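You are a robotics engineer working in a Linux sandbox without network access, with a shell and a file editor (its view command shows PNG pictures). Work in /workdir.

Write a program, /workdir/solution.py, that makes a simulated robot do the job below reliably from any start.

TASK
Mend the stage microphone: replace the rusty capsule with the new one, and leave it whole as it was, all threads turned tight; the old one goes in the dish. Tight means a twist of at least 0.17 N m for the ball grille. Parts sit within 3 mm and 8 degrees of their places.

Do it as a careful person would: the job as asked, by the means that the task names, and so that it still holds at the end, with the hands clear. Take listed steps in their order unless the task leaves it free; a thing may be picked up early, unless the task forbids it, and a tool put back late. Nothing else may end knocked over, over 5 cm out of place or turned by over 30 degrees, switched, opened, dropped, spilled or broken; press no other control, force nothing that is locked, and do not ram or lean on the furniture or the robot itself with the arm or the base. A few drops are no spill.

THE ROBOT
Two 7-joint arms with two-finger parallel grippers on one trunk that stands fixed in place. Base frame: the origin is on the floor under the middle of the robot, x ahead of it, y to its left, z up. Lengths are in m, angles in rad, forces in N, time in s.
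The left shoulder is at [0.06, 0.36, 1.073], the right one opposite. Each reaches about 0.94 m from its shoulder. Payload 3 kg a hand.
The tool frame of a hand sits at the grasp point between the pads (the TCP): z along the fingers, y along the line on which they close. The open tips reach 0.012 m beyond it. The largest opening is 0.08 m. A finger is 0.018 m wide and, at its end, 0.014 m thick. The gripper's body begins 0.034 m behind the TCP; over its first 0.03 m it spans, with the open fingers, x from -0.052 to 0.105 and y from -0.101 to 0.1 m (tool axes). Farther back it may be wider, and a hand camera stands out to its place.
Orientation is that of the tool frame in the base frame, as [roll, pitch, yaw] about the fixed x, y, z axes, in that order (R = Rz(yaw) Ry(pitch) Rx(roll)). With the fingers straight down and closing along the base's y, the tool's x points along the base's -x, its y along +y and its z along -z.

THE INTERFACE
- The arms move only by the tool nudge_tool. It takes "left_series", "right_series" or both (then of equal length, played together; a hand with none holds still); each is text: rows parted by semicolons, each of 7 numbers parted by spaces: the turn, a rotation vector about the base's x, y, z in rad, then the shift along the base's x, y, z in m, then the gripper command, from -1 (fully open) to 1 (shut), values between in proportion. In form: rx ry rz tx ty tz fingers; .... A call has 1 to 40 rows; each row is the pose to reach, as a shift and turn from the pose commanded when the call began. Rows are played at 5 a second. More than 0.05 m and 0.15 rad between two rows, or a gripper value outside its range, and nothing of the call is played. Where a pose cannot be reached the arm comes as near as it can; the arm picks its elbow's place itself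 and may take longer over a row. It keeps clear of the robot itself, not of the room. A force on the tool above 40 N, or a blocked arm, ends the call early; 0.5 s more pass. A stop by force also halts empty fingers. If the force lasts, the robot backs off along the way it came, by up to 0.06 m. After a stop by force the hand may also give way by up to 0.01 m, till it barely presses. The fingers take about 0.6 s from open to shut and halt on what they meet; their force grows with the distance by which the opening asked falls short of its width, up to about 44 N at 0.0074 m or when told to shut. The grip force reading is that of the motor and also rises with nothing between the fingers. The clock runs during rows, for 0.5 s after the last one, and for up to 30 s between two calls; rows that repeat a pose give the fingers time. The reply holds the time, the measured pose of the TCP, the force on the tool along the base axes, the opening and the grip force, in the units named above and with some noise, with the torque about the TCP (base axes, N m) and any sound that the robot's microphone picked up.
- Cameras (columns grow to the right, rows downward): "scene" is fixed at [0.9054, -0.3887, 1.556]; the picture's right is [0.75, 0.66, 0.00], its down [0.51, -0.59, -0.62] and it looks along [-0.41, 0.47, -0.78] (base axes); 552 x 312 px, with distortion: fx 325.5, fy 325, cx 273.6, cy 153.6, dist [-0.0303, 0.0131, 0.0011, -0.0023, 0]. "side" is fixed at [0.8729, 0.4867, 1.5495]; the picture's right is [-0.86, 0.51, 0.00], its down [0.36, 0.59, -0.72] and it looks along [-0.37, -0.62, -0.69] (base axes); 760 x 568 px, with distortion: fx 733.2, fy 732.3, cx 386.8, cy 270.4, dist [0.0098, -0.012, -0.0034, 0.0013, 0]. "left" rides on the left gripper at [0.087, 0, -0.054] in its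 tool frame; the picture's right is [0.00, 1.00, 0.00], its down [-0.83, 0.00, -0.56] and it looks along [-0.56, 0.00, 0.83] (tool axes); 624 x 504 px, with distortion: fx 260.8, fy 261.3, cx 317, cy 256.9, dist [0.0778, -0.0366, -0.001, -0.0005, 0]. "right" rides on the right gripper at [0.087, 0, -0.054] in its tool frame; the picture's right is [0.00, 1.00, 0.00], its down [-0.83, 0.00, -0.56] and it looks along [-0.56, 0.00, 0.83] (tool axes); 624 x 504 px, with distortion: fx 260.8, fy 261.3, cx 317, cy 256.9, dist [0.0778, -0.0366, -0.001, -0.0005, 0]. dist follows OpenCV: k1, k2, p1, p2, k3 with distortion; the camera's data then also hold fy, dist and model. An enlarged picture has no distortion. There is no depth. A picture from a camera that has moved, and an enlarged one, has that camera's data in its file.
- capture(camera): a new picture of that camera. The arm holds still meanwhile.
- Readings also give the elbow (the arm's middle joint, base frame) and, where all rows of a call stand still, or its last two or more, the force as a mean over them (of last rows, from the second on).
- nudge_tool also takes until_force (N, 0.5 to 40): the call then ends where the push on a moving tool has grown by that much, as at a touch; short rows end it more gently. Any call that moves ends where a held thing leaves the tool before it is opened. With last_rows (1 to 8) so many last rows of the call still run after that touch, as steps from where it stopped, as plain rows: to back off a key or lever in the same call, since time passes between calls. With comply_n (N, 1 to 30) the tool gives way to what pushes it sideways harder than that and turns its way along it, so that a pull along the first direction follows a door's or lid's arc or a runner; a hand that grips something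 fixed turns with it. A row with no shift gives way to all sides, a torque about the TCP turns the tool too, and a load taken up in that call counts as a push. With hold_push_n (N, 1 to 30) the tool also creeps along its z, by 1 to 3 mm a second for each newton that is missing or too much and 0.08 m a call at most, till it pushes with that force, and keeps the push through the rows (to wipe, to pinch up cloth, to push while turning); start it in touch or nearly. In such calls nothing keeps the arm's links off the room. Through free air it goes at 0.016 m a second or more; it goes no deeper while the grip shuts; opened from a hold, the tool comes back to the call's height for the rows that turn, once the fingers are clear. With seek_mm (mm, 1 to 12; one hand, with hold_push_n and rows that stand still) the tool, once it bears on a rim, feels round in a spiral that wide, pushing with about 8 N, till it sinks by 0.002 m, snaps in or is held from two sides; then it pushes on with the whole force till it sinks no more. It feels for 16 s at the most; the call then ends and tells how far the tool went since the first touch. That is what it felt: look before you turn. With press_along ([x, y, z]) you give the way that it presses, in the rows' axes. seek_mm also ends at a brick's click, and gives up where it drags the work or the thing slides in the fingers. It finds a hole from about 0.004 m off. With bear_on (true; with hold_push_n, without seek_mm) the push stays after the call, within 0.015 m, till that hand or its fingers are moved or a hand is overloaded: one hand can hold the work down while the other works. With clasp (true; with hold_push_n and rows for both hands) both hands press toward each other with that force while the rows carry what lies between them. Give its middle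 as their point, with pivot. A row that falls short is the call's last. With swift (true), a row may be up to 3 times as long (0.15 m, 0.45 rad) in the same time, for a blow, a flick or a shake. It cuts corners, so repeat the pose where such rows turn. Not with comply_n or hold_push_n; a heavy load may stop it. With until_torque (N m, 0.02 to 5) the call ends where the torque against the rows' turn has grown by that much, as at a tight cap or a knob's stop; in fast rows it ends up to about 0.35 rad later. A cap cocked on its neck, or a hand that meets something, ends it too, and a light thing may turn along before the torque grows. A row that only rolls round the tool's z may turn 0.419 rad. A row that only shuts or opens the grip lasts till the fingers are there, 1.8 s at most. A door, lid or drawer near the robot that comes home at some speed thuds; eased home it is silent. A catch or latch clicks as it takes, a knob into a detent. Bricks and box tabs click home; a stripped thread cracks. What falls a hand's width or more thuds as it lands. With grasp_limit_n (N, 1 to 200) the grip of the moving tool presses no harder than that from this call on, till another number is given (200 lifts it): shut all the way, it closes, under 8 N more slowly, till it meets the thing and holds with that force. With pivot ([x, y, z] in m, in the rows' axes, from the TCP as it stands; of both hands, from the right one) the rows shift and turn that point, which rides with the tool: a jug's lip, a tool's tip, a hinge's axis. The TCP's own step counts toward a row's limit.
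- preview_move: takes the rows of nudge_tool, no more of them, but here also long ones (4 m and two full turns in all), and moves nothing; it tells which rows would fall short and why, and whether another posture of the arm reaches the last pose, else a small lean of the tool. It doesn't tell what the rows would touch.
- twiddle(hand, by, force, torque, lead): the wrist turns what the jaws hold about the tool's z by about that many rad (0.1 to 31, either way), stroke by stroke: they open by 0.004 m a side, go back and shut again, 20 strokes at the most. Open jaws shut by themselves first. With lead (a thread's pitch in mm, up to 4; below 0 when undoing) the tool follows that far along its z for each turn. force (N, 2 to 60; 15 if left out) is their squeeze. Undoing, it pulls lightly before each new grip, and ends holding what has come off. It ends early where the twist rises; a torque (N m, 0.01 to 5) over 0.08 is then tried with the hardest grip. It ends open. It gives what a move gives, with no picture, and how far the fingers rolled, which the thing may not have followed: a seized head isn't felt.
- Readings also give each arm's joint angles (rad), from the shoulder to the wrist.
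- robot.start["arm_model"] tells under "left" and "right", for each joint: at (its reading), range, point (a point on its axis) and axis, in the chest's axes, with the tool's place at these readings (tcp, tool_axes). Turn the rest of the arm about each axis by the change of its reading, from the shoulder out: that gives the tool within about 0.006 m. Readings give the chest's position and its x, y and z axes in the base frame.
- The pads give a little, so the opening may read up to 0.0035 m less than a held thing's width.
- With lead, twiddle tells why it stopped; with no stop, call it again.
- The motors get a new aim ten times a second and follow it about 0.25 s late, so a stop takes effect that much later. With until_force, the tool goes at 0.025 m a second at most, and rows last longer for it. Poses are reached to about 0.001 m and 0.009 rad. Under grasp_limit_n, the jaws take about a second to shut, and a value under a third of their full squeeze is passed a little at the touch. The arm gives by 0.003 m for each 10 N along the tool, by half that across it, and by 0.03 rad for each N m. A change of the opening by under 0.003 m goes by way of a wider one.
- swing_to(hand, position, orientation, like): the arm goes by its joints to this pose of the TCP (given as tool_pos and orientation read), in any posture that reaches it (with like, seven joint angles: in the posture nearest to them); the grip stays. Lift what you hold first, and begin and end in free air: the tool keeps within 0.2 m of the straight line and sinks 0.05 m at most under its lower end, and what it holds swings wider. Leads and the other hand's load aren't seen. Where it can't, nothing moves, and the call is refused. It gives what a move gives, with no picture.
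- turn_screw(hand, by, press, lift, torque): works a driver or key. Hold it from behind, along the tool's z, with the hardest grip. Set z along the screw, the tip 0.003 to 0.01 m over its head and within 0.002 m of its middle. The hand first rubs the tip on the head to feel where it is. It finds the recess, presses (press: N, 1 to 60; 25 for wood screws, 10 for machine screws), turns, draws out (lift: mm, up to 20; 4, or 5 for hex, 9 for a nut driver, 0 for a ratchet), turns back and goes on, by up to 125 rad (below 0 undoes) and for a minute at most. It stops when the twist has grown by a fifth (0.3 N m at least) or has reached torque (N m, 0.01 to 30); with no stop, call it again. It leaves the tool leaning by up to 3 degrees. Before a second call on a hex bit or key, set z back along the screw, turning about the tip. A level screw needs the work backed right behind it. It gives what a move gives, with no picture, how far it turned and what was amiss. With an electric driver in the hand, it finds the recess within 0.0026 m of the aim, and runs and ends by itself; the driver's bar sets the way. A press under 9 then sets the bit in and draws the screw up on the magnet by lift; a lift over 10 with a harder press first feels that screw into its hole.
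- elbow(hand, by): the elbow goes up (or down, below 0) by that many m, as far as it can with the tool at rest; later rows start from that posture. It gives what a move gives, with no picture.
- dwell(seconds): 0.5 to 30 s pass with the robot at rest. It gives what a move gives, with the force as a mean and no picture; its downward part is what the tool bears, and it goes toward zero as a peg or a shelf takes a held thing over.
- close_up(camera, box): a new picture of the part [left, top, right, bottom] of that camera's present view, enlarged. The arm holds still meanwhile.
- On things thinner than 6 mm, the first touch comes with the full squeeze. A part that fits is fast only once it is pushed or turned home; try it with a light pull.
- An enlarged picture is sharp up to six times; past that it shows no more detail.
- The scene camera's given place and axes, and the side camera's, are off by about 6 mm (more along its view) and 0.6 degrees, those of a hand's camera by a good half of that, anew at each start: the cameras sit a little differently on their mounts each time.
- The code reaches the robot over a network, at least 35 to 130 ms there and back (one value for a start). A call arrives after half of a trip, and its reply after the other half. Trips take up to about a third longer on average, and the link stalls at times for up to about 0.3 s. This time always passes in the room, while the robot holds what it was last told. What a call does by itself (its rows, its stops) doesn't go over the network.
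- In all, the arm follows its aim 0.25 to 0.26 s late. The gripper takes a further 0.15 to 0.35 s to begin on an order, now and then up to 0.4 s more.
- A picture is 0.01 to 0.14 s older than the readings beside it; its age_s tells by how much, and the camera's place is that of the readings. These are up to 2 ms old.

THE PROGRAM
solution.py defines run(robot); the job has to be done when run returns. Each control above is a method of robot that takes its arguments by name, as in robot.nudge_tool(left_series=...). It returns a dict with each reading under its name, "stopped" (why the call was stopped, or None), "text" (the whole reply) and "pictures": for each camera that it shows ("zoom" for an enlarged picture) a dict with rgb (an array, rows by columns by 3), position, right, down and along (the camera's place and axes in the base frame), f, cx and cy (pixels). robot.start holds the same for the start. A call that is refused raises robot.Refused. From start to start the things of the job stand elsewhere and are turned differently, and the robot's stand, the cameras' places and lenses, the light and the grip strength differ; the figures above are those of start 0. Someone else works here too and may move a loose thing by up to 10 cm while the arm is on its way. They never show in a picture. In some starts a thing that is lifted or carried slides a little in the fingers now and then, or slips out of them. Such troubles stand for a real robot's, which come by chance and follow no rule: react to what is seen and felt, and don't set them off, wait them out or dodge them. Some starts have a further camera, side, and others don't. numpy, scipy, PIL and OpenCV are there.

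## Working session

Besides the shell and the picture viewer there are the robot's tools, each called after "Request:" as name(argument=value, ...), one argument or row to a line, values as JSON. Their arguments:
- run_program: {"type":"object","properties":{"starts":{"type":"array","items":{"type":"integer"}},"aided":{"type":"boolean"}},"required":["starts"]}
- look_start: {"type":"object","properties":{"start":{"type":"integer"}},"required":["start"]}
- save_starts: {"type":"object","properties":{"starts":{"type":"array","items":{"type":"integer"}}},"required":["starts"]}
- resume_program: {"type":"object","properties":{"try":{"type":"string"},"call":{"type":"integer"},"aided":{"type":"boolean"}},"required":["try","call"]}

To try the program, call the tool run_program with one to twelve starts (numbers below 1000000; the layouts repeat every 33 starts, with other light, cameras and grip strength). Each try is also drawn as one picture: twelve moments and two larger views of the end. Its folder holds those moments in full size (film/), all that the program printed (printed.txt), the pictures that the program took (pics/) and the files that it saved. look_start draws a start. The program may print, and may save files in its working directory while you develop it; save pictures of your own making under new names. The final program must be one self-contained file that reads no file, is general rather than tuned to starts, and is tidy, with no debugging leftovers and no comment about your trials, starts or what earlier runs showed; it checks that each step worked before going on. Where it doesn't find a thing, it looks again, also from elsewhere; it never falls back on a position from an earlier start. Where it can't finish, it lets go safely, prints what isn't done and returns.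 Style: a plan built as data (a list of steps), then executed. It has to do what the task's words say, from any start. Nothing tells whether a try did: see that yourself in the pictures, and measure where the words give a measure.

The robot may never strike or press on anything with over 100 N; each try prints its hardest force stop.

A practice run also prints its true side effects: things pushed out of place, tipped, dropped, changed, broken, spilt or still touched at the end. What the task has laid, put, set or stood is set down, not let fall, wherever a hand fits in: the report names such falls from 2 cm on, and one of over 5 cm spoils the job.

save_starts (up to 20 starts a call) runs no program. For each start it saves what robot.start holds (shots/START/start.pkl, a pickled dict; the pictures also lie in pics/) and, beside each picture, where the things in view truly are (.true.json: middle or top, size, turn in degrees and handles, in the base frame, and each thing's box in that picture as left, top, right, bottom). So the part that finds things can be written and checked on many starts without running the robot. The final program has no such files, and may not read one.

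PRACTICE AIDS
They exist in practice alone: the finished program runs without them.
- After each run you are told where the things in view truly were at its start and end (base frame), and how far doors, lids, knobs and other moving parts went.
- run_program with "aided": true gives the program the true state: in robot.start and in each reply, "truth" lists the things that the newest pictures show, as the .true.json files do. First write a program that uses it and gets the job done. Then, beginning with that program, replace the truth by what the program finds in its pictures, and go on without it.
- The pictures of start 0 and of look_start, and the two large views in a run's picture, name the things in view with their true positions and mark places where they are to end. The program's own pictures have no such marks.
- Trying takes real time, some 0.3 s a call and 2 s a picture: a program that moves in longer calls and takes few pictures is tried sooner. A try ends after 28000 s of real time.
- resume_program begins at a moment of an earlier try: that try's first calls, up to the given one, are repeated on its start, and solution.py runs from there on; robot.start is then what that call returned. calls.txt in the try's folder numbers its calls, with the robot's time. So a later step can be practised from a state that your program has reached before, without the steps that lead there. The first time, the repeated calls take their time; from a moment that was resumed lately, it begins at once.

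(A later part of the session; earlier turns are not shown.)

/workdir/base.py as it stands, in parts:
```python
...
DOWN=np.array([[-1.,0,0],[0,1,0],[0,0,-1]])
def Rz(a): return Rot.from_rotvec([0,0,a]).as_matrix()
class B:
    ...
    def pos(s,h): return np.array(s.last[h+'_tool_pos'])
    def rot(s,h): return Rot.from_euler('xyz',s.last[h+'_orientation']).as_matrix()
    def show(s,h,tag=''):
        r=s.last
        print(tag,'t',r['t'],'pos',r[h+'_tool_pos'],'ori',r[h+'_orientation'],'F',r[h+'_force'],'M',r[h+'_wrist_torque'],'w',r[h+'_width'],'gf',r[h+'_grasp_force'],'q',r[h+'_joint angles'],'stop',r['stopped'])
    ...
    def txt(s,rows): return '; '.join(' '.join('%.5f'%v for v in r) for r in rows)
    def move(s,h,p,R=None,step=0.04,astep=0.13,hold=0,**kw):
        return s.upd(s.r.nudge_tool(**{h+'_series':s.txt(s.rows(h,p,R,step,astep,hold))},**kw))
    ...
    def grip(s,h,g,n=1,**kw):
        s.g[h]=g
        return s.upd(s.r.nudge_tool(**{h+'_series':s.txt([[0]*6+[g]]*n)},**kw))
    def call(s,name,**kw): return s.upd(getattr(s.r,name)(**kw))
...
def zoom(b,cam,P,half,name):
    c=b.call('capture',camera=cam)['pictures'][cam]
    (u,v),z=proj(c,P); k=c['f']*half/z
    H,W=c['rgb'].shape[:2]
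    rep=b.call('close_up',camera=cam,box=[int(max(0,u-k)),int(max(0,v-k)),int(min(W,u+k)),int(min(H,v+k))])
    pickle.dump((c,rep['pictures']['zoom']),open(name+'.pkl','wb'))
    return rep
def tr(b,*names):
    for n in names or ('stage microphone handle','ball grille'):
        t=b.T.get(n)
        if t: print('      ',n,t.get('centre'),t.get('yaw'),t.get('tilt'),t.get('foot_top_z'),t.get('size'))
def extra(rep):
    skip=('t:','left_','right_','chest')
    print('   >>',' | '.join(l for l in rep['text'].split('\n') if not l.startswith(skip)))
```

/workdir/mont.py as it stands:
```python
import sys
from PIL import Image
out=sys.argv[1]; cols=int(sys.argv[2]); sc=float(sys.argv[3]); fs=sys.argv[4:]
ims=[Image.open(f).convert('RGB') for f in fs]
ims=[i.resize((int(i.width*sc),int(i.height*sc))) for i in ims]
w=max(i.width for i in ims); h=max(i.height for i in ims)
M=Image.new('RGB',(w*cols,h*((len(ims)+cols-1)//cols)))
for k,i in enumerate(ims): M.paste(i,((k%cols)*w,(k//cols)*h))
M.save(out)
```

View /workdir/v/a.png

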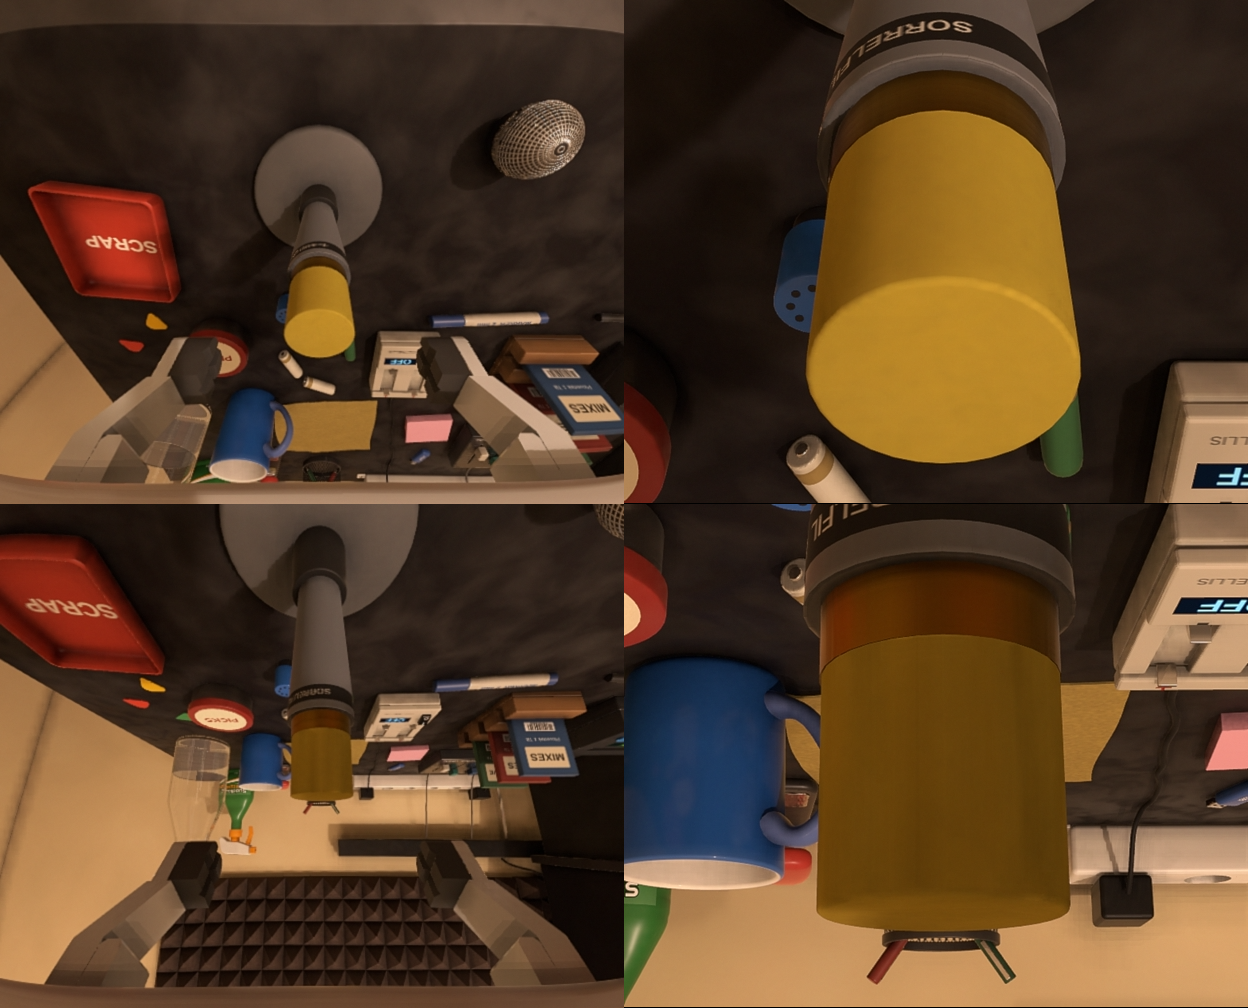

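```bash
cd /workdir && tail -3 runs/005_start0/calls.txt && cat > e4.py <<'E'
def run(robot):
    b=B(robot); h='left'
    m=np.array([0.648,0.0895,0.90])
    b.move(h,m+[0,0,0.05],DOWN,hold=3)
    b.move(h,m+[0,0,0.007],DOWN,step=0.01,hold=3)
    extra(b.grip(h,1,grasp_limit_n=8)); b.show(h)
    for k in range(4):
        extra(b.move(h,m+[0,0,0.009+0.002*k],DOWN,step=0.001,hold=3)); b.show(h)
    b.move(h,m+[0,0,0.06],DOWN,step=0.01,hold=3)
    zoom(b,h,m+[0,0,0.02],0.04,'z0'); tr(b,*[n for n in b.T if n not in('drive','marker','battery')])
    q=np.array([0.66,0.25,0.97])
    b.move(h,q,DOWN,hold=3)
    b.move(h,[q[0],q[1],0.78],DOWN,hold=3); b.show(h)
    extra(b.move(h,[q[0],q[1],0.764],DOWN,step=0.001,until_force=2)); b.show(h)
    b.grip(h,-1)
    b.move(h,q,DOWN,hold=3)
    b.move(h,m+[0,0,0.07],DOWN,hold=3)
    b.move(h,m+[0,0,0.035],DOWN,hold=3)
    zoom(b,h,m,0.03,'z1'); tr(b,'foam liner','rusty capsule')
    R=Rot.from_rotvec([0,-0.7,0]).as_matrix()@DOWN
    b.move(h,m+[-0.02,0,0.05],R,hold=3); b.show(h)
    zoom(b,h,m,0.03,'z2')
    b.move(h,m+[0,0,0.05],DOWN,hold=3)
    c=np.array(b.T['rusty capsule']['centre'])
    b.move(h,c+[0,0,0.008],DOWN,step=0.01,hold=3)
    extra(b.grip(h,1,grasp_limit_n=20)); b.show(h)
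    for k in range(6):
        extra(b.move(h,c+[0,0,0.010+0.002*k],DOWN,step=0.001,hold=3)); b.show(h)
        b.call('capture',camera=h); tr(b,'rusty capsule','stage microphone handle')
        if b.T['stage microphone handle']['centre'][2]>0.822: return
    b.move(h,c+[0,0,0.06],DOWN,step=0.01,hold=3)
    zoom(b,h,b.pos(h),0.03,'z3'); tr(b,'rusty capsule','stage microphone handle')
    zoom(b,'right',b.pos(h)-[0,0,0.04],0.07,'z5')
    zoom(b,h,m-[0,0,0.01],0.025,'z6')
E
cat base.py e4.py > solution.py
```

```text
44 180.3 s capture
45 180.4 s close_up
46 182.7 s nudge_tool
```

Request:
resume_program(
  try="005_start0",
  call=46,
  aided=true,
)

```text
start 0: the program ran to its end; ended at 239 s after 44 calls; force stops 0; side effects: sm rusty is still touched; picture: runs/006_start0/film.png
truly, at the start (base frame, m): stage microphone handle middle [0.649, 0.092, 0.82], turned -50.0 degrees; new capsule middle [0.778, 0.054, 0.766], turned -133.0 degrees; ball grille middle [0.649, 0.092, 0.907], turned -50.0 degrees; scrap top [0.702, -0.112, 0.754], turned -97.0 degrees; marker middle [0.808, 0.298, 0.757], turned -86.0 degrees; drive middle [0.868, 0.39, 0.808], turned -90.0 degrees; charger switch middle [0.857, 0.236, 0.78], turned to -12.0 degrees (shut -12.0, open 12.0); drive middle [0.91, 0.39, 0.808], turned -90.0 degrees
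truly, at the end (base frame, m): stage microphone handle middle [0.648, 0.089, 0.82], turned -45.0 degrees; new capsule middle [0.778, 0.054, 0.766], turned -133.0 degrees; foam liner middle [0.66, 0.25, 0.764], turned -45.0 degrees; ball grille middle [0.599, 0.248, 0.777], turned -59.0 degrees; rusty capsule middle [0.648, 0.09, 0.95], turned -49.0 degrees; scrap top [0.702, -0.112, 0.754], turned -97.0 degrees; battery middle [0.85, 0.1, 0.757], turned -104.0 degrees; dish middle [0.702, -0.112, 0.761], turned -97.0 degrees; battery middle [0.86, 0.133, 0.757], turned -82.0 degrees; tin lid middle [0.85, -0.04, 0.778], turned -90.0 degrees; charger switch middle [0.857, 0.236, 0.78], turned to -12.0 degrees (shut -12.0, open 12.0); pick tin middle [0.85, -0.04, 0.765], turned -90.0 degrees; battery middle [0.901, 0.051, 0.757], turned -66.0 degrees; marker middle [0.808, 0.298, 0.757], turned -86.0 degrees; first spring contact middle [0.885, 0.23, 0.776], slid to -0.0 (shut 0.0, open 0.004); battery charger middle [0.893, 0.21, 0.765], turned -90.0 degrees
truly, parts that move: charger switch turns from -12 (shut) to 12 (open) degrees: -12 at the start, -12 to -12 on the way, -12 at the end; second spring contact slides from 0 (shut) to 4 (open) mm: -0 at the start, -0 to -0 on the way, -0 at the end; first spring contact slides from 0 (shut) to 4 (open) mm: -0 at the start, -0 to -0 on the way, -0 at the end
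-49.0 0 [0.883, 0.916] [0.024, 0.024, 0.033]
       stage microphone handle [0.647, 0.09, 0.82] -45.0 0 [0.75, 0.889] [0.116, 0.116, 0.139]
   >> left joints allow a turn about the tool's z of: [4.538, -2.094]
 t 230.1 pos [0.6478, 0.0905, 0.9084] ori [3.14, 0.0, 3.14] F [4.8, -1.8, -1.1] M [-0.04, -0.1, -0.01] w 0.0232 gf 17.5 q [0.654, 0.497, -0.246, 1.827, 0.157, 0.836, 0.33] stop None
       rusty capsule [0.646, 0.09, 0.902] -49.0 0 [0.885, 0.918] [0.024, 0.024, 0.033]
       stage microphone handle [0.647, 0.09, 0.82] -45.0 0 [0.75, 0.89] [0.116, 0.116, 0.139]
   >> left joints allow a turn about the tool's z of: [4.538, -2.094]
 t 231.7 pos [0.6477, 0.0904, 0.9095] ori [-3.138, 0.004, -3.136] F [4.5, -1.0, -0.7] M [-0.02, -0.06, 0.01] w 0.0232 gf 17.2 q [0.654, 0.492, -0.246, 1.833, 0.161, 0.831, 0.333] stop None
       rusty capsule [0.646, 0.09, 0.903] -48.0 1 [0.886, 0.92] [0.024, 0.024, 0.033]
       stage microphone handle [0.647, 0.09, 0.82] -45.0 0 [0.75, 0.89] [0.116, 0.116, 0.139]
   >> left joints allow a turn about the tool's z of: [4.538, -2.094]
 t 233.5 pos [0.6471, 0.0904, 0.9127] ori [3.14, -0.005, 3.141] F [-0.4, -0.4, -0.1] M [0.0, 0.01, -0.03] w 0.0232 gf 17.0 q [0.654, 0.49, -0.246, 1.826, 0.155, 0.85, 0.332] stop None
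       rusty capsule [0.645, 0.09, 0.906] -49.0 0 [0.89, 0.923] [0.024, 0.024, 0.033]
       stage microphone handle [0.648, 0.089, 0.82] -45.0 0 [0.75, 0.889] [0.116, 0.116, 0.139]
   >> left joints allow a turn about the tool's z of: [4.538, -2.094]
 t 235.1 pos [0.6477, 0.0898, 0.914] ori [3.14, -0.005, 3.14] F [0.4, 0.9, 0.1] M [0.0, 0.02, -0.01] w 0.0232 gf 17.5 q [0.654, 0.49, -0.246, 1.82, 0.154, 0.853, 0.333] stop None
       rusty capsule [0.646, 0.09, 0.907] -49.0 0 [0.891, 0.924] [0.024, 0.024, 0.033]
       stage microphone handle [0.648, 0.089, 0.82] -45.0 0 [0.75, 0.889] [0.116, 0.116, 0.139]
   >> left joints allow a turn about the tool's z of: [4.538, -2.094]
 t 236.9 pos [0.6476, 0.0899, 0.916] ori [-3.136, 0.001, 3.14] F [-1.2, 0.2, 0.2] M [-0.02, -0.05, -0.01] w 0.0232 gf 17.4 q [0.653, 0.483, -0.246, 1.827, 0.157, 0.845, 0.33] stop None
       rusty capsule [0.646, 0.09, 0.909] -49.0 1 [0.893, 0.926] [0.024, 0.024, 0.033]
       stage microphone handle [0.648, 0.089, 0.82] -45.0 0 [0.75, 0.889] [0.116, 0.116, 0.139]
       rusty capsule [0.648, 0.09, 0.95] -49.0 0 [0.933, 0.966] [0.024, 0.024, 0.033]
       stage microphone handle [0.648, 0.089, 0.82] -45.0 0 [0.75, 0.889] [0.116, 0.116, 0.139]
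```

```bash
cd /workdir/runs/006_start0 && grep -v "^   >> left joints allow a turn about the tool's z of: .[-0-9., ]*.$" printed.txt | head -36 | cut -c1-180; ls pics/*.png; python3 /workdir/mont.py /workdir/v/a.png 3 1 $(ls pics/*zoom.png)
```

```text
 t 191.2 pos [0.6471, 0.0893, 0.9072] ori [-3.138, -0.005, -3.14] F [-1.1, -0.2, -0.4] M [0.03, 0.0, -0.02] w 0.0295 gf 9.4 q [0.728, 0.511, -0.326, 1.824, 0.218, 0.845, 0.295] sto
 t 192.9 pos [0.6479, 0.0892, 0.908] ori [-3.138, -0.005, -3.14] F [-1.2, -0.2, -0.2] M [0.02, 0.04, -0.01] w 0.0295 gf 9.3 q [0.726, 0.513, -0.326, 1.819, 0.216, 0.848, 0.295] sto
 t 194.9 pos [0.649, 0.0898, 0.9104] ori [3.138, -0.002, 3.134] F [-2.8, 0.0, -1.8] M [0.05, 0.02, 0.02] w 0.0295 gf 9.1 q [0.728, 0.51, -0.328, 1.817, 0.208, 0.852, 0.293] stop No
 t 196.6 pos [0.6481, 0.089, 0.914] ori [-3.138, 0.007, -3.14] F [-0.2, 0.8, 0.1] M [0.0, 0.01, -0.03] w 0.0295 gf 9.1 q [0.731, 0.497, -0.33, 1.827, 0.209, 0.841, 0.3] stop None
 t 198.2 pos [0.6475, 0.09, 0.9147] ori [3.14, 0.002, -3.14] F [-0.3, -0.4, -0.4] M [-0.02, -0.01, 0.02] w 0.0295 gf 9.2 q [0.731, 0.497, -0.332, 1.824, 0.204, 0.853, 0.304] stop N
       stage microphone handle [0.648, 0.089, 0.82] -45.0 0 [0.75, 0.889] [0.116, 0.116, 0.139]
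       new capsule [0.778, 0.054, 0.766] -133.0 0 [0.75, 0.783] [0.024, 0.024, 0.033]
       ball grille [0.599, 0.248, 0.777] -59.0 0 [0.75, 0.803] [0.051, 0.051, 0.054]
       scrap None -97.0 None None [0.094, 0.114]
       dish [0.702, -0.112, 0.761] -97.0 0 [0.75, 0.772] [0.1, 0.12, 0.022]
       tin lid [0.85, -0.04, 0.778] -90.0 0 [0.773, 0.783] [0.082, 0.081, 0.01]
       pick tin [0.85, -0.04, 0.765] -90.0 0 [0.75, 0.78] [0.076, 0.076, 0.03]
       charger switch [0.857, 0.236, 0.78] None None None None
       second spring contact [0.885, 0.19, 0.776] None None None None
       first spring contact [0.885, 0.23, 0.776] None None None None
       battery charger [0.893, 0.21, 0.765] -90.0 0 [0.75, 0.78] [0.08, 0.115, 0.03]
       guitar pick [0.819, -0.119, 0.751] -90.0 0 [0.75, 0.751] [0.024, 0.029, 0.001]
       foam liner [0.648, 0.09, 0.956] -45.0 1 [0.942, 0.971] [0.03, 0.03, 0.029]
       rusty capsule [0.648, 0.09, 0.896] -49.0 0 [0.88, 0.913] [0.024, 0.024, 0.033]
 t 204.8 pos [0.6608, 0.2494, 0.7798] ori [-3.136, -0.002, 3.141] F [0.5, -0.3, 0.0] M [-0.01, 0.0, 0.01] w 0.0295 gf 8.9 q [0.476, 0.675, -0.29, 1.95, 0.353, 0.567, -0.052] stop N
   >> left joints allow a turn about the tool's z of: [4.363, -2.443] | stopped in row 13 (left hand): the force on the tool changed by as much as was asked; the commanded pose now
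 t 208.0 pos [0.6599, 0.2497, 0.7681] ori [3.141, 0.004, -3.141] F [0.1, -0.2, 1.0] M [-0.03, 0.02, 0.02] w 0.0295 gf 9.0 q [0.475, 0.7, -0.283, 1.946, 0.356, 0.539, -0.052] stop s
       foam liner [0.66, 0.25, 0.764] -45.0 0 [0.75, 0.779] [0.03, 0.03, 0.029]
       rusty capsule [0.648, 0.09, 0.896] -49.0 0 [0.88, 0.913] [0.024, 0.024, 0.033]
 t 217.8 pos [0.6279, 0.0891, 0.9486] ori [3.141, 0.698, -3.138] F [0.1, -0.4, 0.1] M [0.03, -0.03, 0.02] w 0.0799 gf 0.1 q [1.367, 0.464, -0.965, 2.286, -0.428, -0.04, 1.012] stop
 t 226.3 pos [0.6493, 0.0899, 0.9032] ori [3.138, 0.005, 3.14] F [-0.2, -0.1, 0.4] M [-0.02, -0.05, -0.03] w 0.0232 gf 17.6 q [0.656, 0.51, -0.248, 1.826, 0.157, 0.824, 0.332] stop
 t 228.3 pos [0.6486, 0.0898, 0.9058] ori [3.14, 0.0, 3.14] F [4.3, -1.0, -0.9] M [-0.06, -0.09, -0.01] w 0.0232 gf 16.9 q [0.654, 0.504, -0.246, 1.824, 0.159, 0.833, 0.33] stop No
       rusty capsule [0.647, 0.09, 0.899] -49.0 0 [0.883, 0.916] [0.024, 0.024, 0.033]
       stage microphone handle [0.647, 0.09, 0.82] -45.0 0 [0.75, 0.889] [0.116, 0.116, 0.139]
 t 230.1 pos [0.6478, 0.0905, 0.9084] ori [3.14, 0.0, 3.14] F [4.8, -1.8, -1.1] M [-0.04, -0.1, -0.01] w 0.0232 gf 17.5 q [0.654, 0.497, -0.246, 1.827, 0.157, 0.836, 0.33] stop Non
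       rusty capsule [0.646, 0.09, 0.902] -49.0 0 [0.885, 0.918] [0.024, 0.024, 0.033]
       stage microphone handle [0.647, 0.09, 0.82] -45.0 0 [0.75, 0.89] [0.116, 0.116, 0.139]
 t 231.7 pos [0.6477, 0.0904, 0.9095] ori [-3.138, 0.004, -3.136] F [4.5, -1.0, -0.7] M [-0.02, -0.06, 0.01] w 0.0232 gf 17.2 q [0.654, 0.492, -0.246, 1.833, 0.161, 0.831, 0.333] s
       rusty capsule [0.646, 0.09, 0.903] -48.0 1 [0.886, 0.92] [0.024, 0.024, 0.033]
       stage microphone handle [0.647, 0.09, 0.82] -45.0 0 [0.75, 0.89] [0.116, 0.116, 0.139]
 t 233.5 pos [0.6471, 0.0904, 0.9127] ori [3.14, -0.005, 3.141] F [-0.4, -0.4, -0.1] M [0.0, 0.01, -0.03] w 0.0232 gf 17.0 q [0.654, 0.49, -0.246, 1.826, 0.155, 0.85, 0.332] stop N
pics/071_left.png
pics/072_zoom.png
pics/081_left.png
pics/082_zoom.png
pics/085_left.png
pics/086_zoom.png
pics/091_left.png
pics/094_left.png
pics/096_left.png
pics/098_left.png
pics/100_left.png
pics/102_left.png
pics/104_left.png
pics/105_zoom.png
pics/106_right.png
pics/107_zoom.png
pics/108_left.png
pics/109_zoom.png
```

View /workdir/v/a.png

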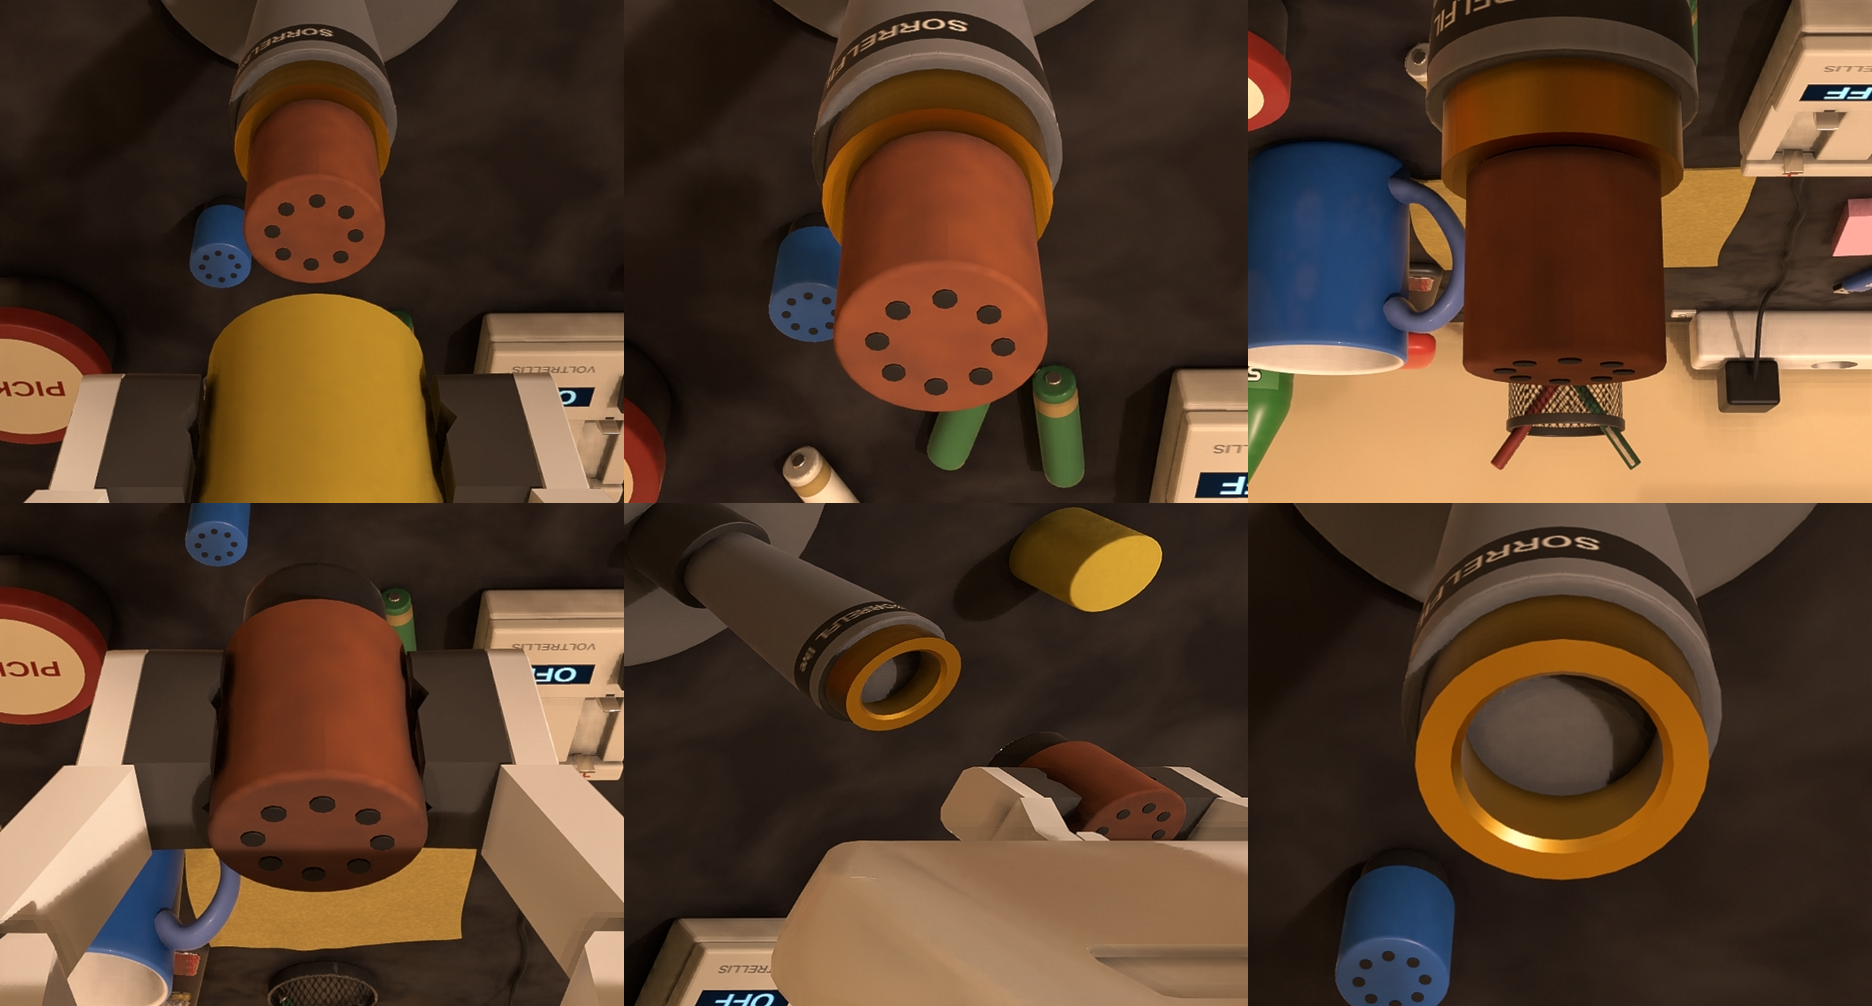

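```bash
cd /workdir && cat > e5.py <<'E'
import time
def run(robot):
    b=B(robot); h='left'
    g=np.array(b.T['ball grille']['centre'])
    cp,cR=b.pos(h),DOWN
    t0=time.time()
    def go(p,R,step=0.04,hold=0,tag=''):
        nonlocal cp,cR
        d=np.asarray(p)-cp; rv=Rot.from_matrix(R@cR.T).as_rotvec()
        n=int(max(1,np.ceil(np.linalg.norm(d)/step),np.ceil(np.linalg.norm(rv)/0.13)))
        rows=[list(rv*k/n)+list(d*k/n)+[-1] for k in range(1,n+1)]
        b.call('nudge_tool',left_series=b.txt(rows+[rows[-1]]*hold))
        cp,cR=np.asarray(p),R
        print(tag,'t',b.last['t'],'err',np.round((b.pos(h)-cp)*1e3,1),np.round(Rot.from_matrix(b.rot(h)@cR.T).as_rotvec()*1e3),b.last['left_joint angles'],b.last['stopped'],round(time.time()-t0,1))
    go(g+[0,0,0.12],DOWN,tag='far')
    for i in range(3): go(cp,cR,tag='still')
    go(cp,cR,hold=10,tag='still10')
    for i in range(6): go(cp-[0,0,0.003],cR,step=0.001,tag='down3')
    for i in range(4): go(cp+[0.0005,0,0],cR,step=0.001,tag='x+.5')
    for i in range(4): go(cp+[0,0.0005,0],cR,step=0.001,tag='y+.5')
    for i in range(3): go(cp-[0,0,0.01],cR,step=0.002,hold=3,tag='down10')
    V=[]
    for yaw,lean,up in [(0,0,0.07),(1.0,0,0.07),(1.0,0.3,0.07),(-1.0,0,0.07),(-1.0,0.3,0.07),(0,0.5,0.07),(0,-0.2,0.14)]:
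        R=Rz(yaw)@Rot.from_rotvec([0,-lean,0]).as_matrix()@DOWN
        go(g+[0,0,up],R,hold=2,tag='view')
        zoom(b,h,g,0.04,'z%d'%len(V)); V.append(dict((k,v) for k,v in b.last.items() if k!='pictures'))
    pickle.dump(V,open('V.pkl','wb'))
    print(robot.capture(camera=h)['text'])
E
cat base.py e5.py > solution.py
```

```text
(no output)
```

Request:
run_program(
  starts=[3],
  aided=true,
)

```text
start 3: the program ran to its end; ended at 44 s after 44 calls; force stops 0; side effects: none; picture: runs/007_start3/film.png
truly, at the start (base frame, m): stage microphone handle middle [0.773, 0.223, 0.82], turned -57.0 degrees; new capsule middle [0.73, 0.085, 0.766], turned 48.0 degrees; ball grille middle [0.773, 0.223, 0.907], turned -57.0 degrees; scrap top [0.79, -0.045, 0.754], turned -90.0 degrees
truly, at the end (base frame, m): stage microphone handle middle [0.773, 0.223, 0.82], turned -57.0 degrees; new capsule middle [0.73, 0.085, 0.766], turned 48.0 degrees; ball grille middle [0.773, 0.223, 0.907], turned -57.0 degrees; scrap top [0.79, -0.045, 0.754], turned -90.0 degrees; battery middle [0.95, 0.2, 0.757], turned -104.0 degrees; charger switch middle [0.957, 0.336, 0.78], turned to -12.0 degrees (shut -12.0, open 12.0); battery middle [0.96, 0.233, 0.757], turned -82.0 degrees; tin lid middle [0.95, 0.06, 0.778], turned -90.0 degrees; marker middle [0.908, 0.398, 0.757], turned -86.0 degrees; battery charger middle [0.993, 0.31, 0.765], turned -90.0 degrees; pick tin middle [0.95, 0.06, 0.765], turned -90.0 degrees; battery middle [1.001, 0.151, 0.757], turned -66.0 degrees; dish middle [0.79, -0.045, 0.761], turned -90.0 degrees; battery middle [1.054, 0.192, 0.757], turned -28.0 degrees; drive middle [0.968, 0.49, 0.808],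 turned -90.0 degrees; guitar pick middle [0.919, -0.019, 0.751], turned -90.0 degrees
truly, parts that move: charger switch turns from -12 (shut) to 12 (open) degrees: -12 at the start, -12 to -12 on the way, -12 at the end; second spring contact slides from 0 (shut) to 4 (open) mm: -0 at the start, -0 to -0 on the way, -0 at the end; first spring contact slides from 0 (shut) to 4 (open) mm: -0 at the start, -0 to -0 on the way, -0 at the end
 None 6.0
down3 t 9.5 err [ 0.1  0.8 -0.7] [-1. -0.  0.] [0.086, 0.618, 0.143, 1.312, -0.087, 1.216, 0.232] None 6.9
down3 t 10.7 err [-1.  -0.8  0.3] [-1. -0.  0.] [0.087, 0.616, 0.143, 1.319, -0.089, 1.211, 0.236] None 7.6
down3 t 11.8 err [ 0.  -0.3 -0.2] [-1. -0.  0.] [0.087, 0.621, 0.141, 1.321, -0.089, 1.204, 0.236] None 8.6
down3 t 13.0 err [ 0.   0.7 -0. ] [-1. -0.  0.] [0.086, 0.621, 0.141, 1.326, -0.089, 1.199, 0.234] None 9.6
down3 t 14.1 err [-0.9  0.3  0.9] [-1. -0.  0.] [0.087, 0.621, 0.141, 1.335, -0.089, 1.192, 0.234] None 11.1
x+.5 t 14.9 err [-0.4  0.3  0.6] [-1. -0.  0.] [0.087, 0.625, 0.141, 1.328, -0.089, 1.194, 0.234] None 11.6
x+.5 t 15.7 err [-0.9  0.2  0.8] [-1. -0.  0.] [0.087, 0.625, 0.141, 1.328, -0.089, 1.194, 0.234] None 12.1
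x+.5 t 16.4 err [-0.5  0.3 -0. ] [-1. -0.  0.] [0.087, 0.63, 0.141, 1.323, -0.089, 1.196, 0.234] None 12.8
x+.5 t 17.2 err [-0.1  0.5  0.5] [-1. -0.  0.] [0.087, 0.632, 0.141, 1.316, -0.089, 1.199, 0.232] None 13.3
y+.5 t 17.9 err [ 0.  -0.1  0.1] [-1. -0.  0.] [0.087, 0.632, 0.141, 1.318, -0.089, 1.197, 0.234] None 13.8
y+.5 t 18.7 err [ 0.2 -0.2 -0.3] [-1. -0.  0.] [0.087, 0.634, 0.141, 1.318, -0.089, 1.197, 0.234] None 14.3
y+.5 t 19.4 err [-0.2  0.3 -0.1] [-1. -0.  0.] [0.086, 0.632, 0.14, 1.319, -0.089, 1.196, 0.232] None 15.5
y+.5 t 20.2 err [-0.2 -0.3 -0. ] [-1. -0.  0.] [0.086, 0.632, 0.14, 1.319, -0.089, 1.196, 0.232] None 16.0
down10 t 22.5 err [ 0.  -0.2  0.4] [-1. -0.  0.] [0.086, 0.639, 0.14, 1.333, -0.089, 1.176, 0.232] None 17.2
down10 t 24.9 err [ 0.2  0.  -0.1] [-1. -0.  0.] [0.086, 0.648, 0.138, 1.346, -0.091, 1.155, 0.232] None 18.6
down10 t 27.2 err [ 0.3 -0.3 -0.2] [-1. -0.  0.] [0.087, 0.656, 0.136, 1.356, -0.093, 1.134, 0.234] None 20.4
view t 28.4 err [-0.1  0.  -0.2] [-1. -0.  0.] [0.089, 0.651, 0.138, 1.372, -0.093, 1.126, 0.237] None 21.1
view t 31.1 err [-0.3  0.5  0.4] [-4. -2. -1.] [0.211, 0.642, -0.03, 1.377, 0.023, 1.119, 1.176] None 25.0
view t 32.8 err [-0.8 -0.4  1. ] [-1.  2. -1.] [0.368, 0.593, -0.154, 1.503, -0.241, 0.97, 1.374] None 28.4
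view t 37.1 err [-0.2  0.6  0.1] [-1.  1. -2.] [-0.023, 0.665, 0.288, 1.368, -0.194, 1.136, -0.714] None 33.7
view t 38.8 err [0.1 0.7 0.4] [ 2.  3. -2.] [-0.187, 0.576, 0.405, 1.611, 0.012, 0.798, -0.873] None 37.4
view t 41.5 err [ 0.5 -0.7  0.4] [ 0. -3.  2.] [0.265, 0.461, -0.084, 1.857, -0.182, 0.337, 0.358] None 41.8
view t 43.8 err [-1.1  1.1  0.3] [-4. -3.  4.] [0.162, 0.817, 0.03, 0.867, 0.017, 1.649, 0.187] None 45.5
taken
```

```bash
cd /workdir; head -12 runs/007*/printed.txt
```

```text
far t 2.2 err [ 0.7  2.3 -0.8] [2. 2. 2.] [0.086, 0.618, 0.141, 1.295, -0.089, 1.236, 0.232] None 1.5
still t 2.9 err [ 0.9  2.6 -1.5] [-1. -0.  0.] [0.084, 0.616, 0.143, 1.302, -0.087, 1.229, 0.229] None 2.1
still t 3.7 err [ 0.9  2.7 -1.4] [-1. -0.  0.] [0.084, 0.616, 0.143, 1.302, -0.087, 1.23, 0.229] None 2.7
still t 4.5 err [ 0.9  2.7 -1.4] [-1. -0.  0.] [0.084, 0.616, 0.143, 1.302, -0.087, 1.23, 0.229] None 3.1
still10 t 7.2 err [ 0.9  2.7 -1.4] [-1. -0.  0.] [0.084, 0.616, 0.143, 1.302, -0.087, 1.23, 0.229] None 4.5
down3 t 8.4 err [ 1.1  0.6 -0.5] [-1. -0.  0.] [0.087, 0.62, 0.143, 1.3, -0.087, 1.227, 0.232] None 6.0
down3 t 9.5 err [ 0.1  0.8 -0.7] [-1. -0.  0.] [0.086, 0.618, 0.143, 1.312, -0.087, 1.216, 0.232] None 6.9
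down3 t 10.7 err [-1.  -0.8  0.3] [-1. -0.  0.] [0.087, 0.616, 0.143, 1.319, -0.089, 1.211, 0.236] None 7.6
down3 t 11.8 err [ 0.  -0.3 -0.2] [-1. -0.  0.] [0.087, 0.621, 0.141, 1.321, -0.089, 1.204, 0.236] None 8.6
down3 t 13.0 err [ 0.   0.7 -0. ] [-1. -0.  0.] [0.086, 0.621, 0.141, 1.326, -0.089, 1.199, 0.234] None 9.6
down3 t 14.1 err [-0.9  0.3  0.9] [-1. -0.  0.] [0.087, 0.621, 0.141, 1.335, -0.089, 1.192, 0.234] None 11.1
x+.5 t 14.9 err [-0.4  0.3  0.6] [-1. -0.  0.] [0.087, 0.625, 0.141, 1.328, -0.089, 1.194, 0.234] None 11.6
```

```bash
cd /workdir && python3 mont.py v/a.png 4 0.75 $(ls runs/007_start3/pics/*zoom.png) runs/007_start3/pics/0[1-9]*left.png
```

```text
(no output)
```

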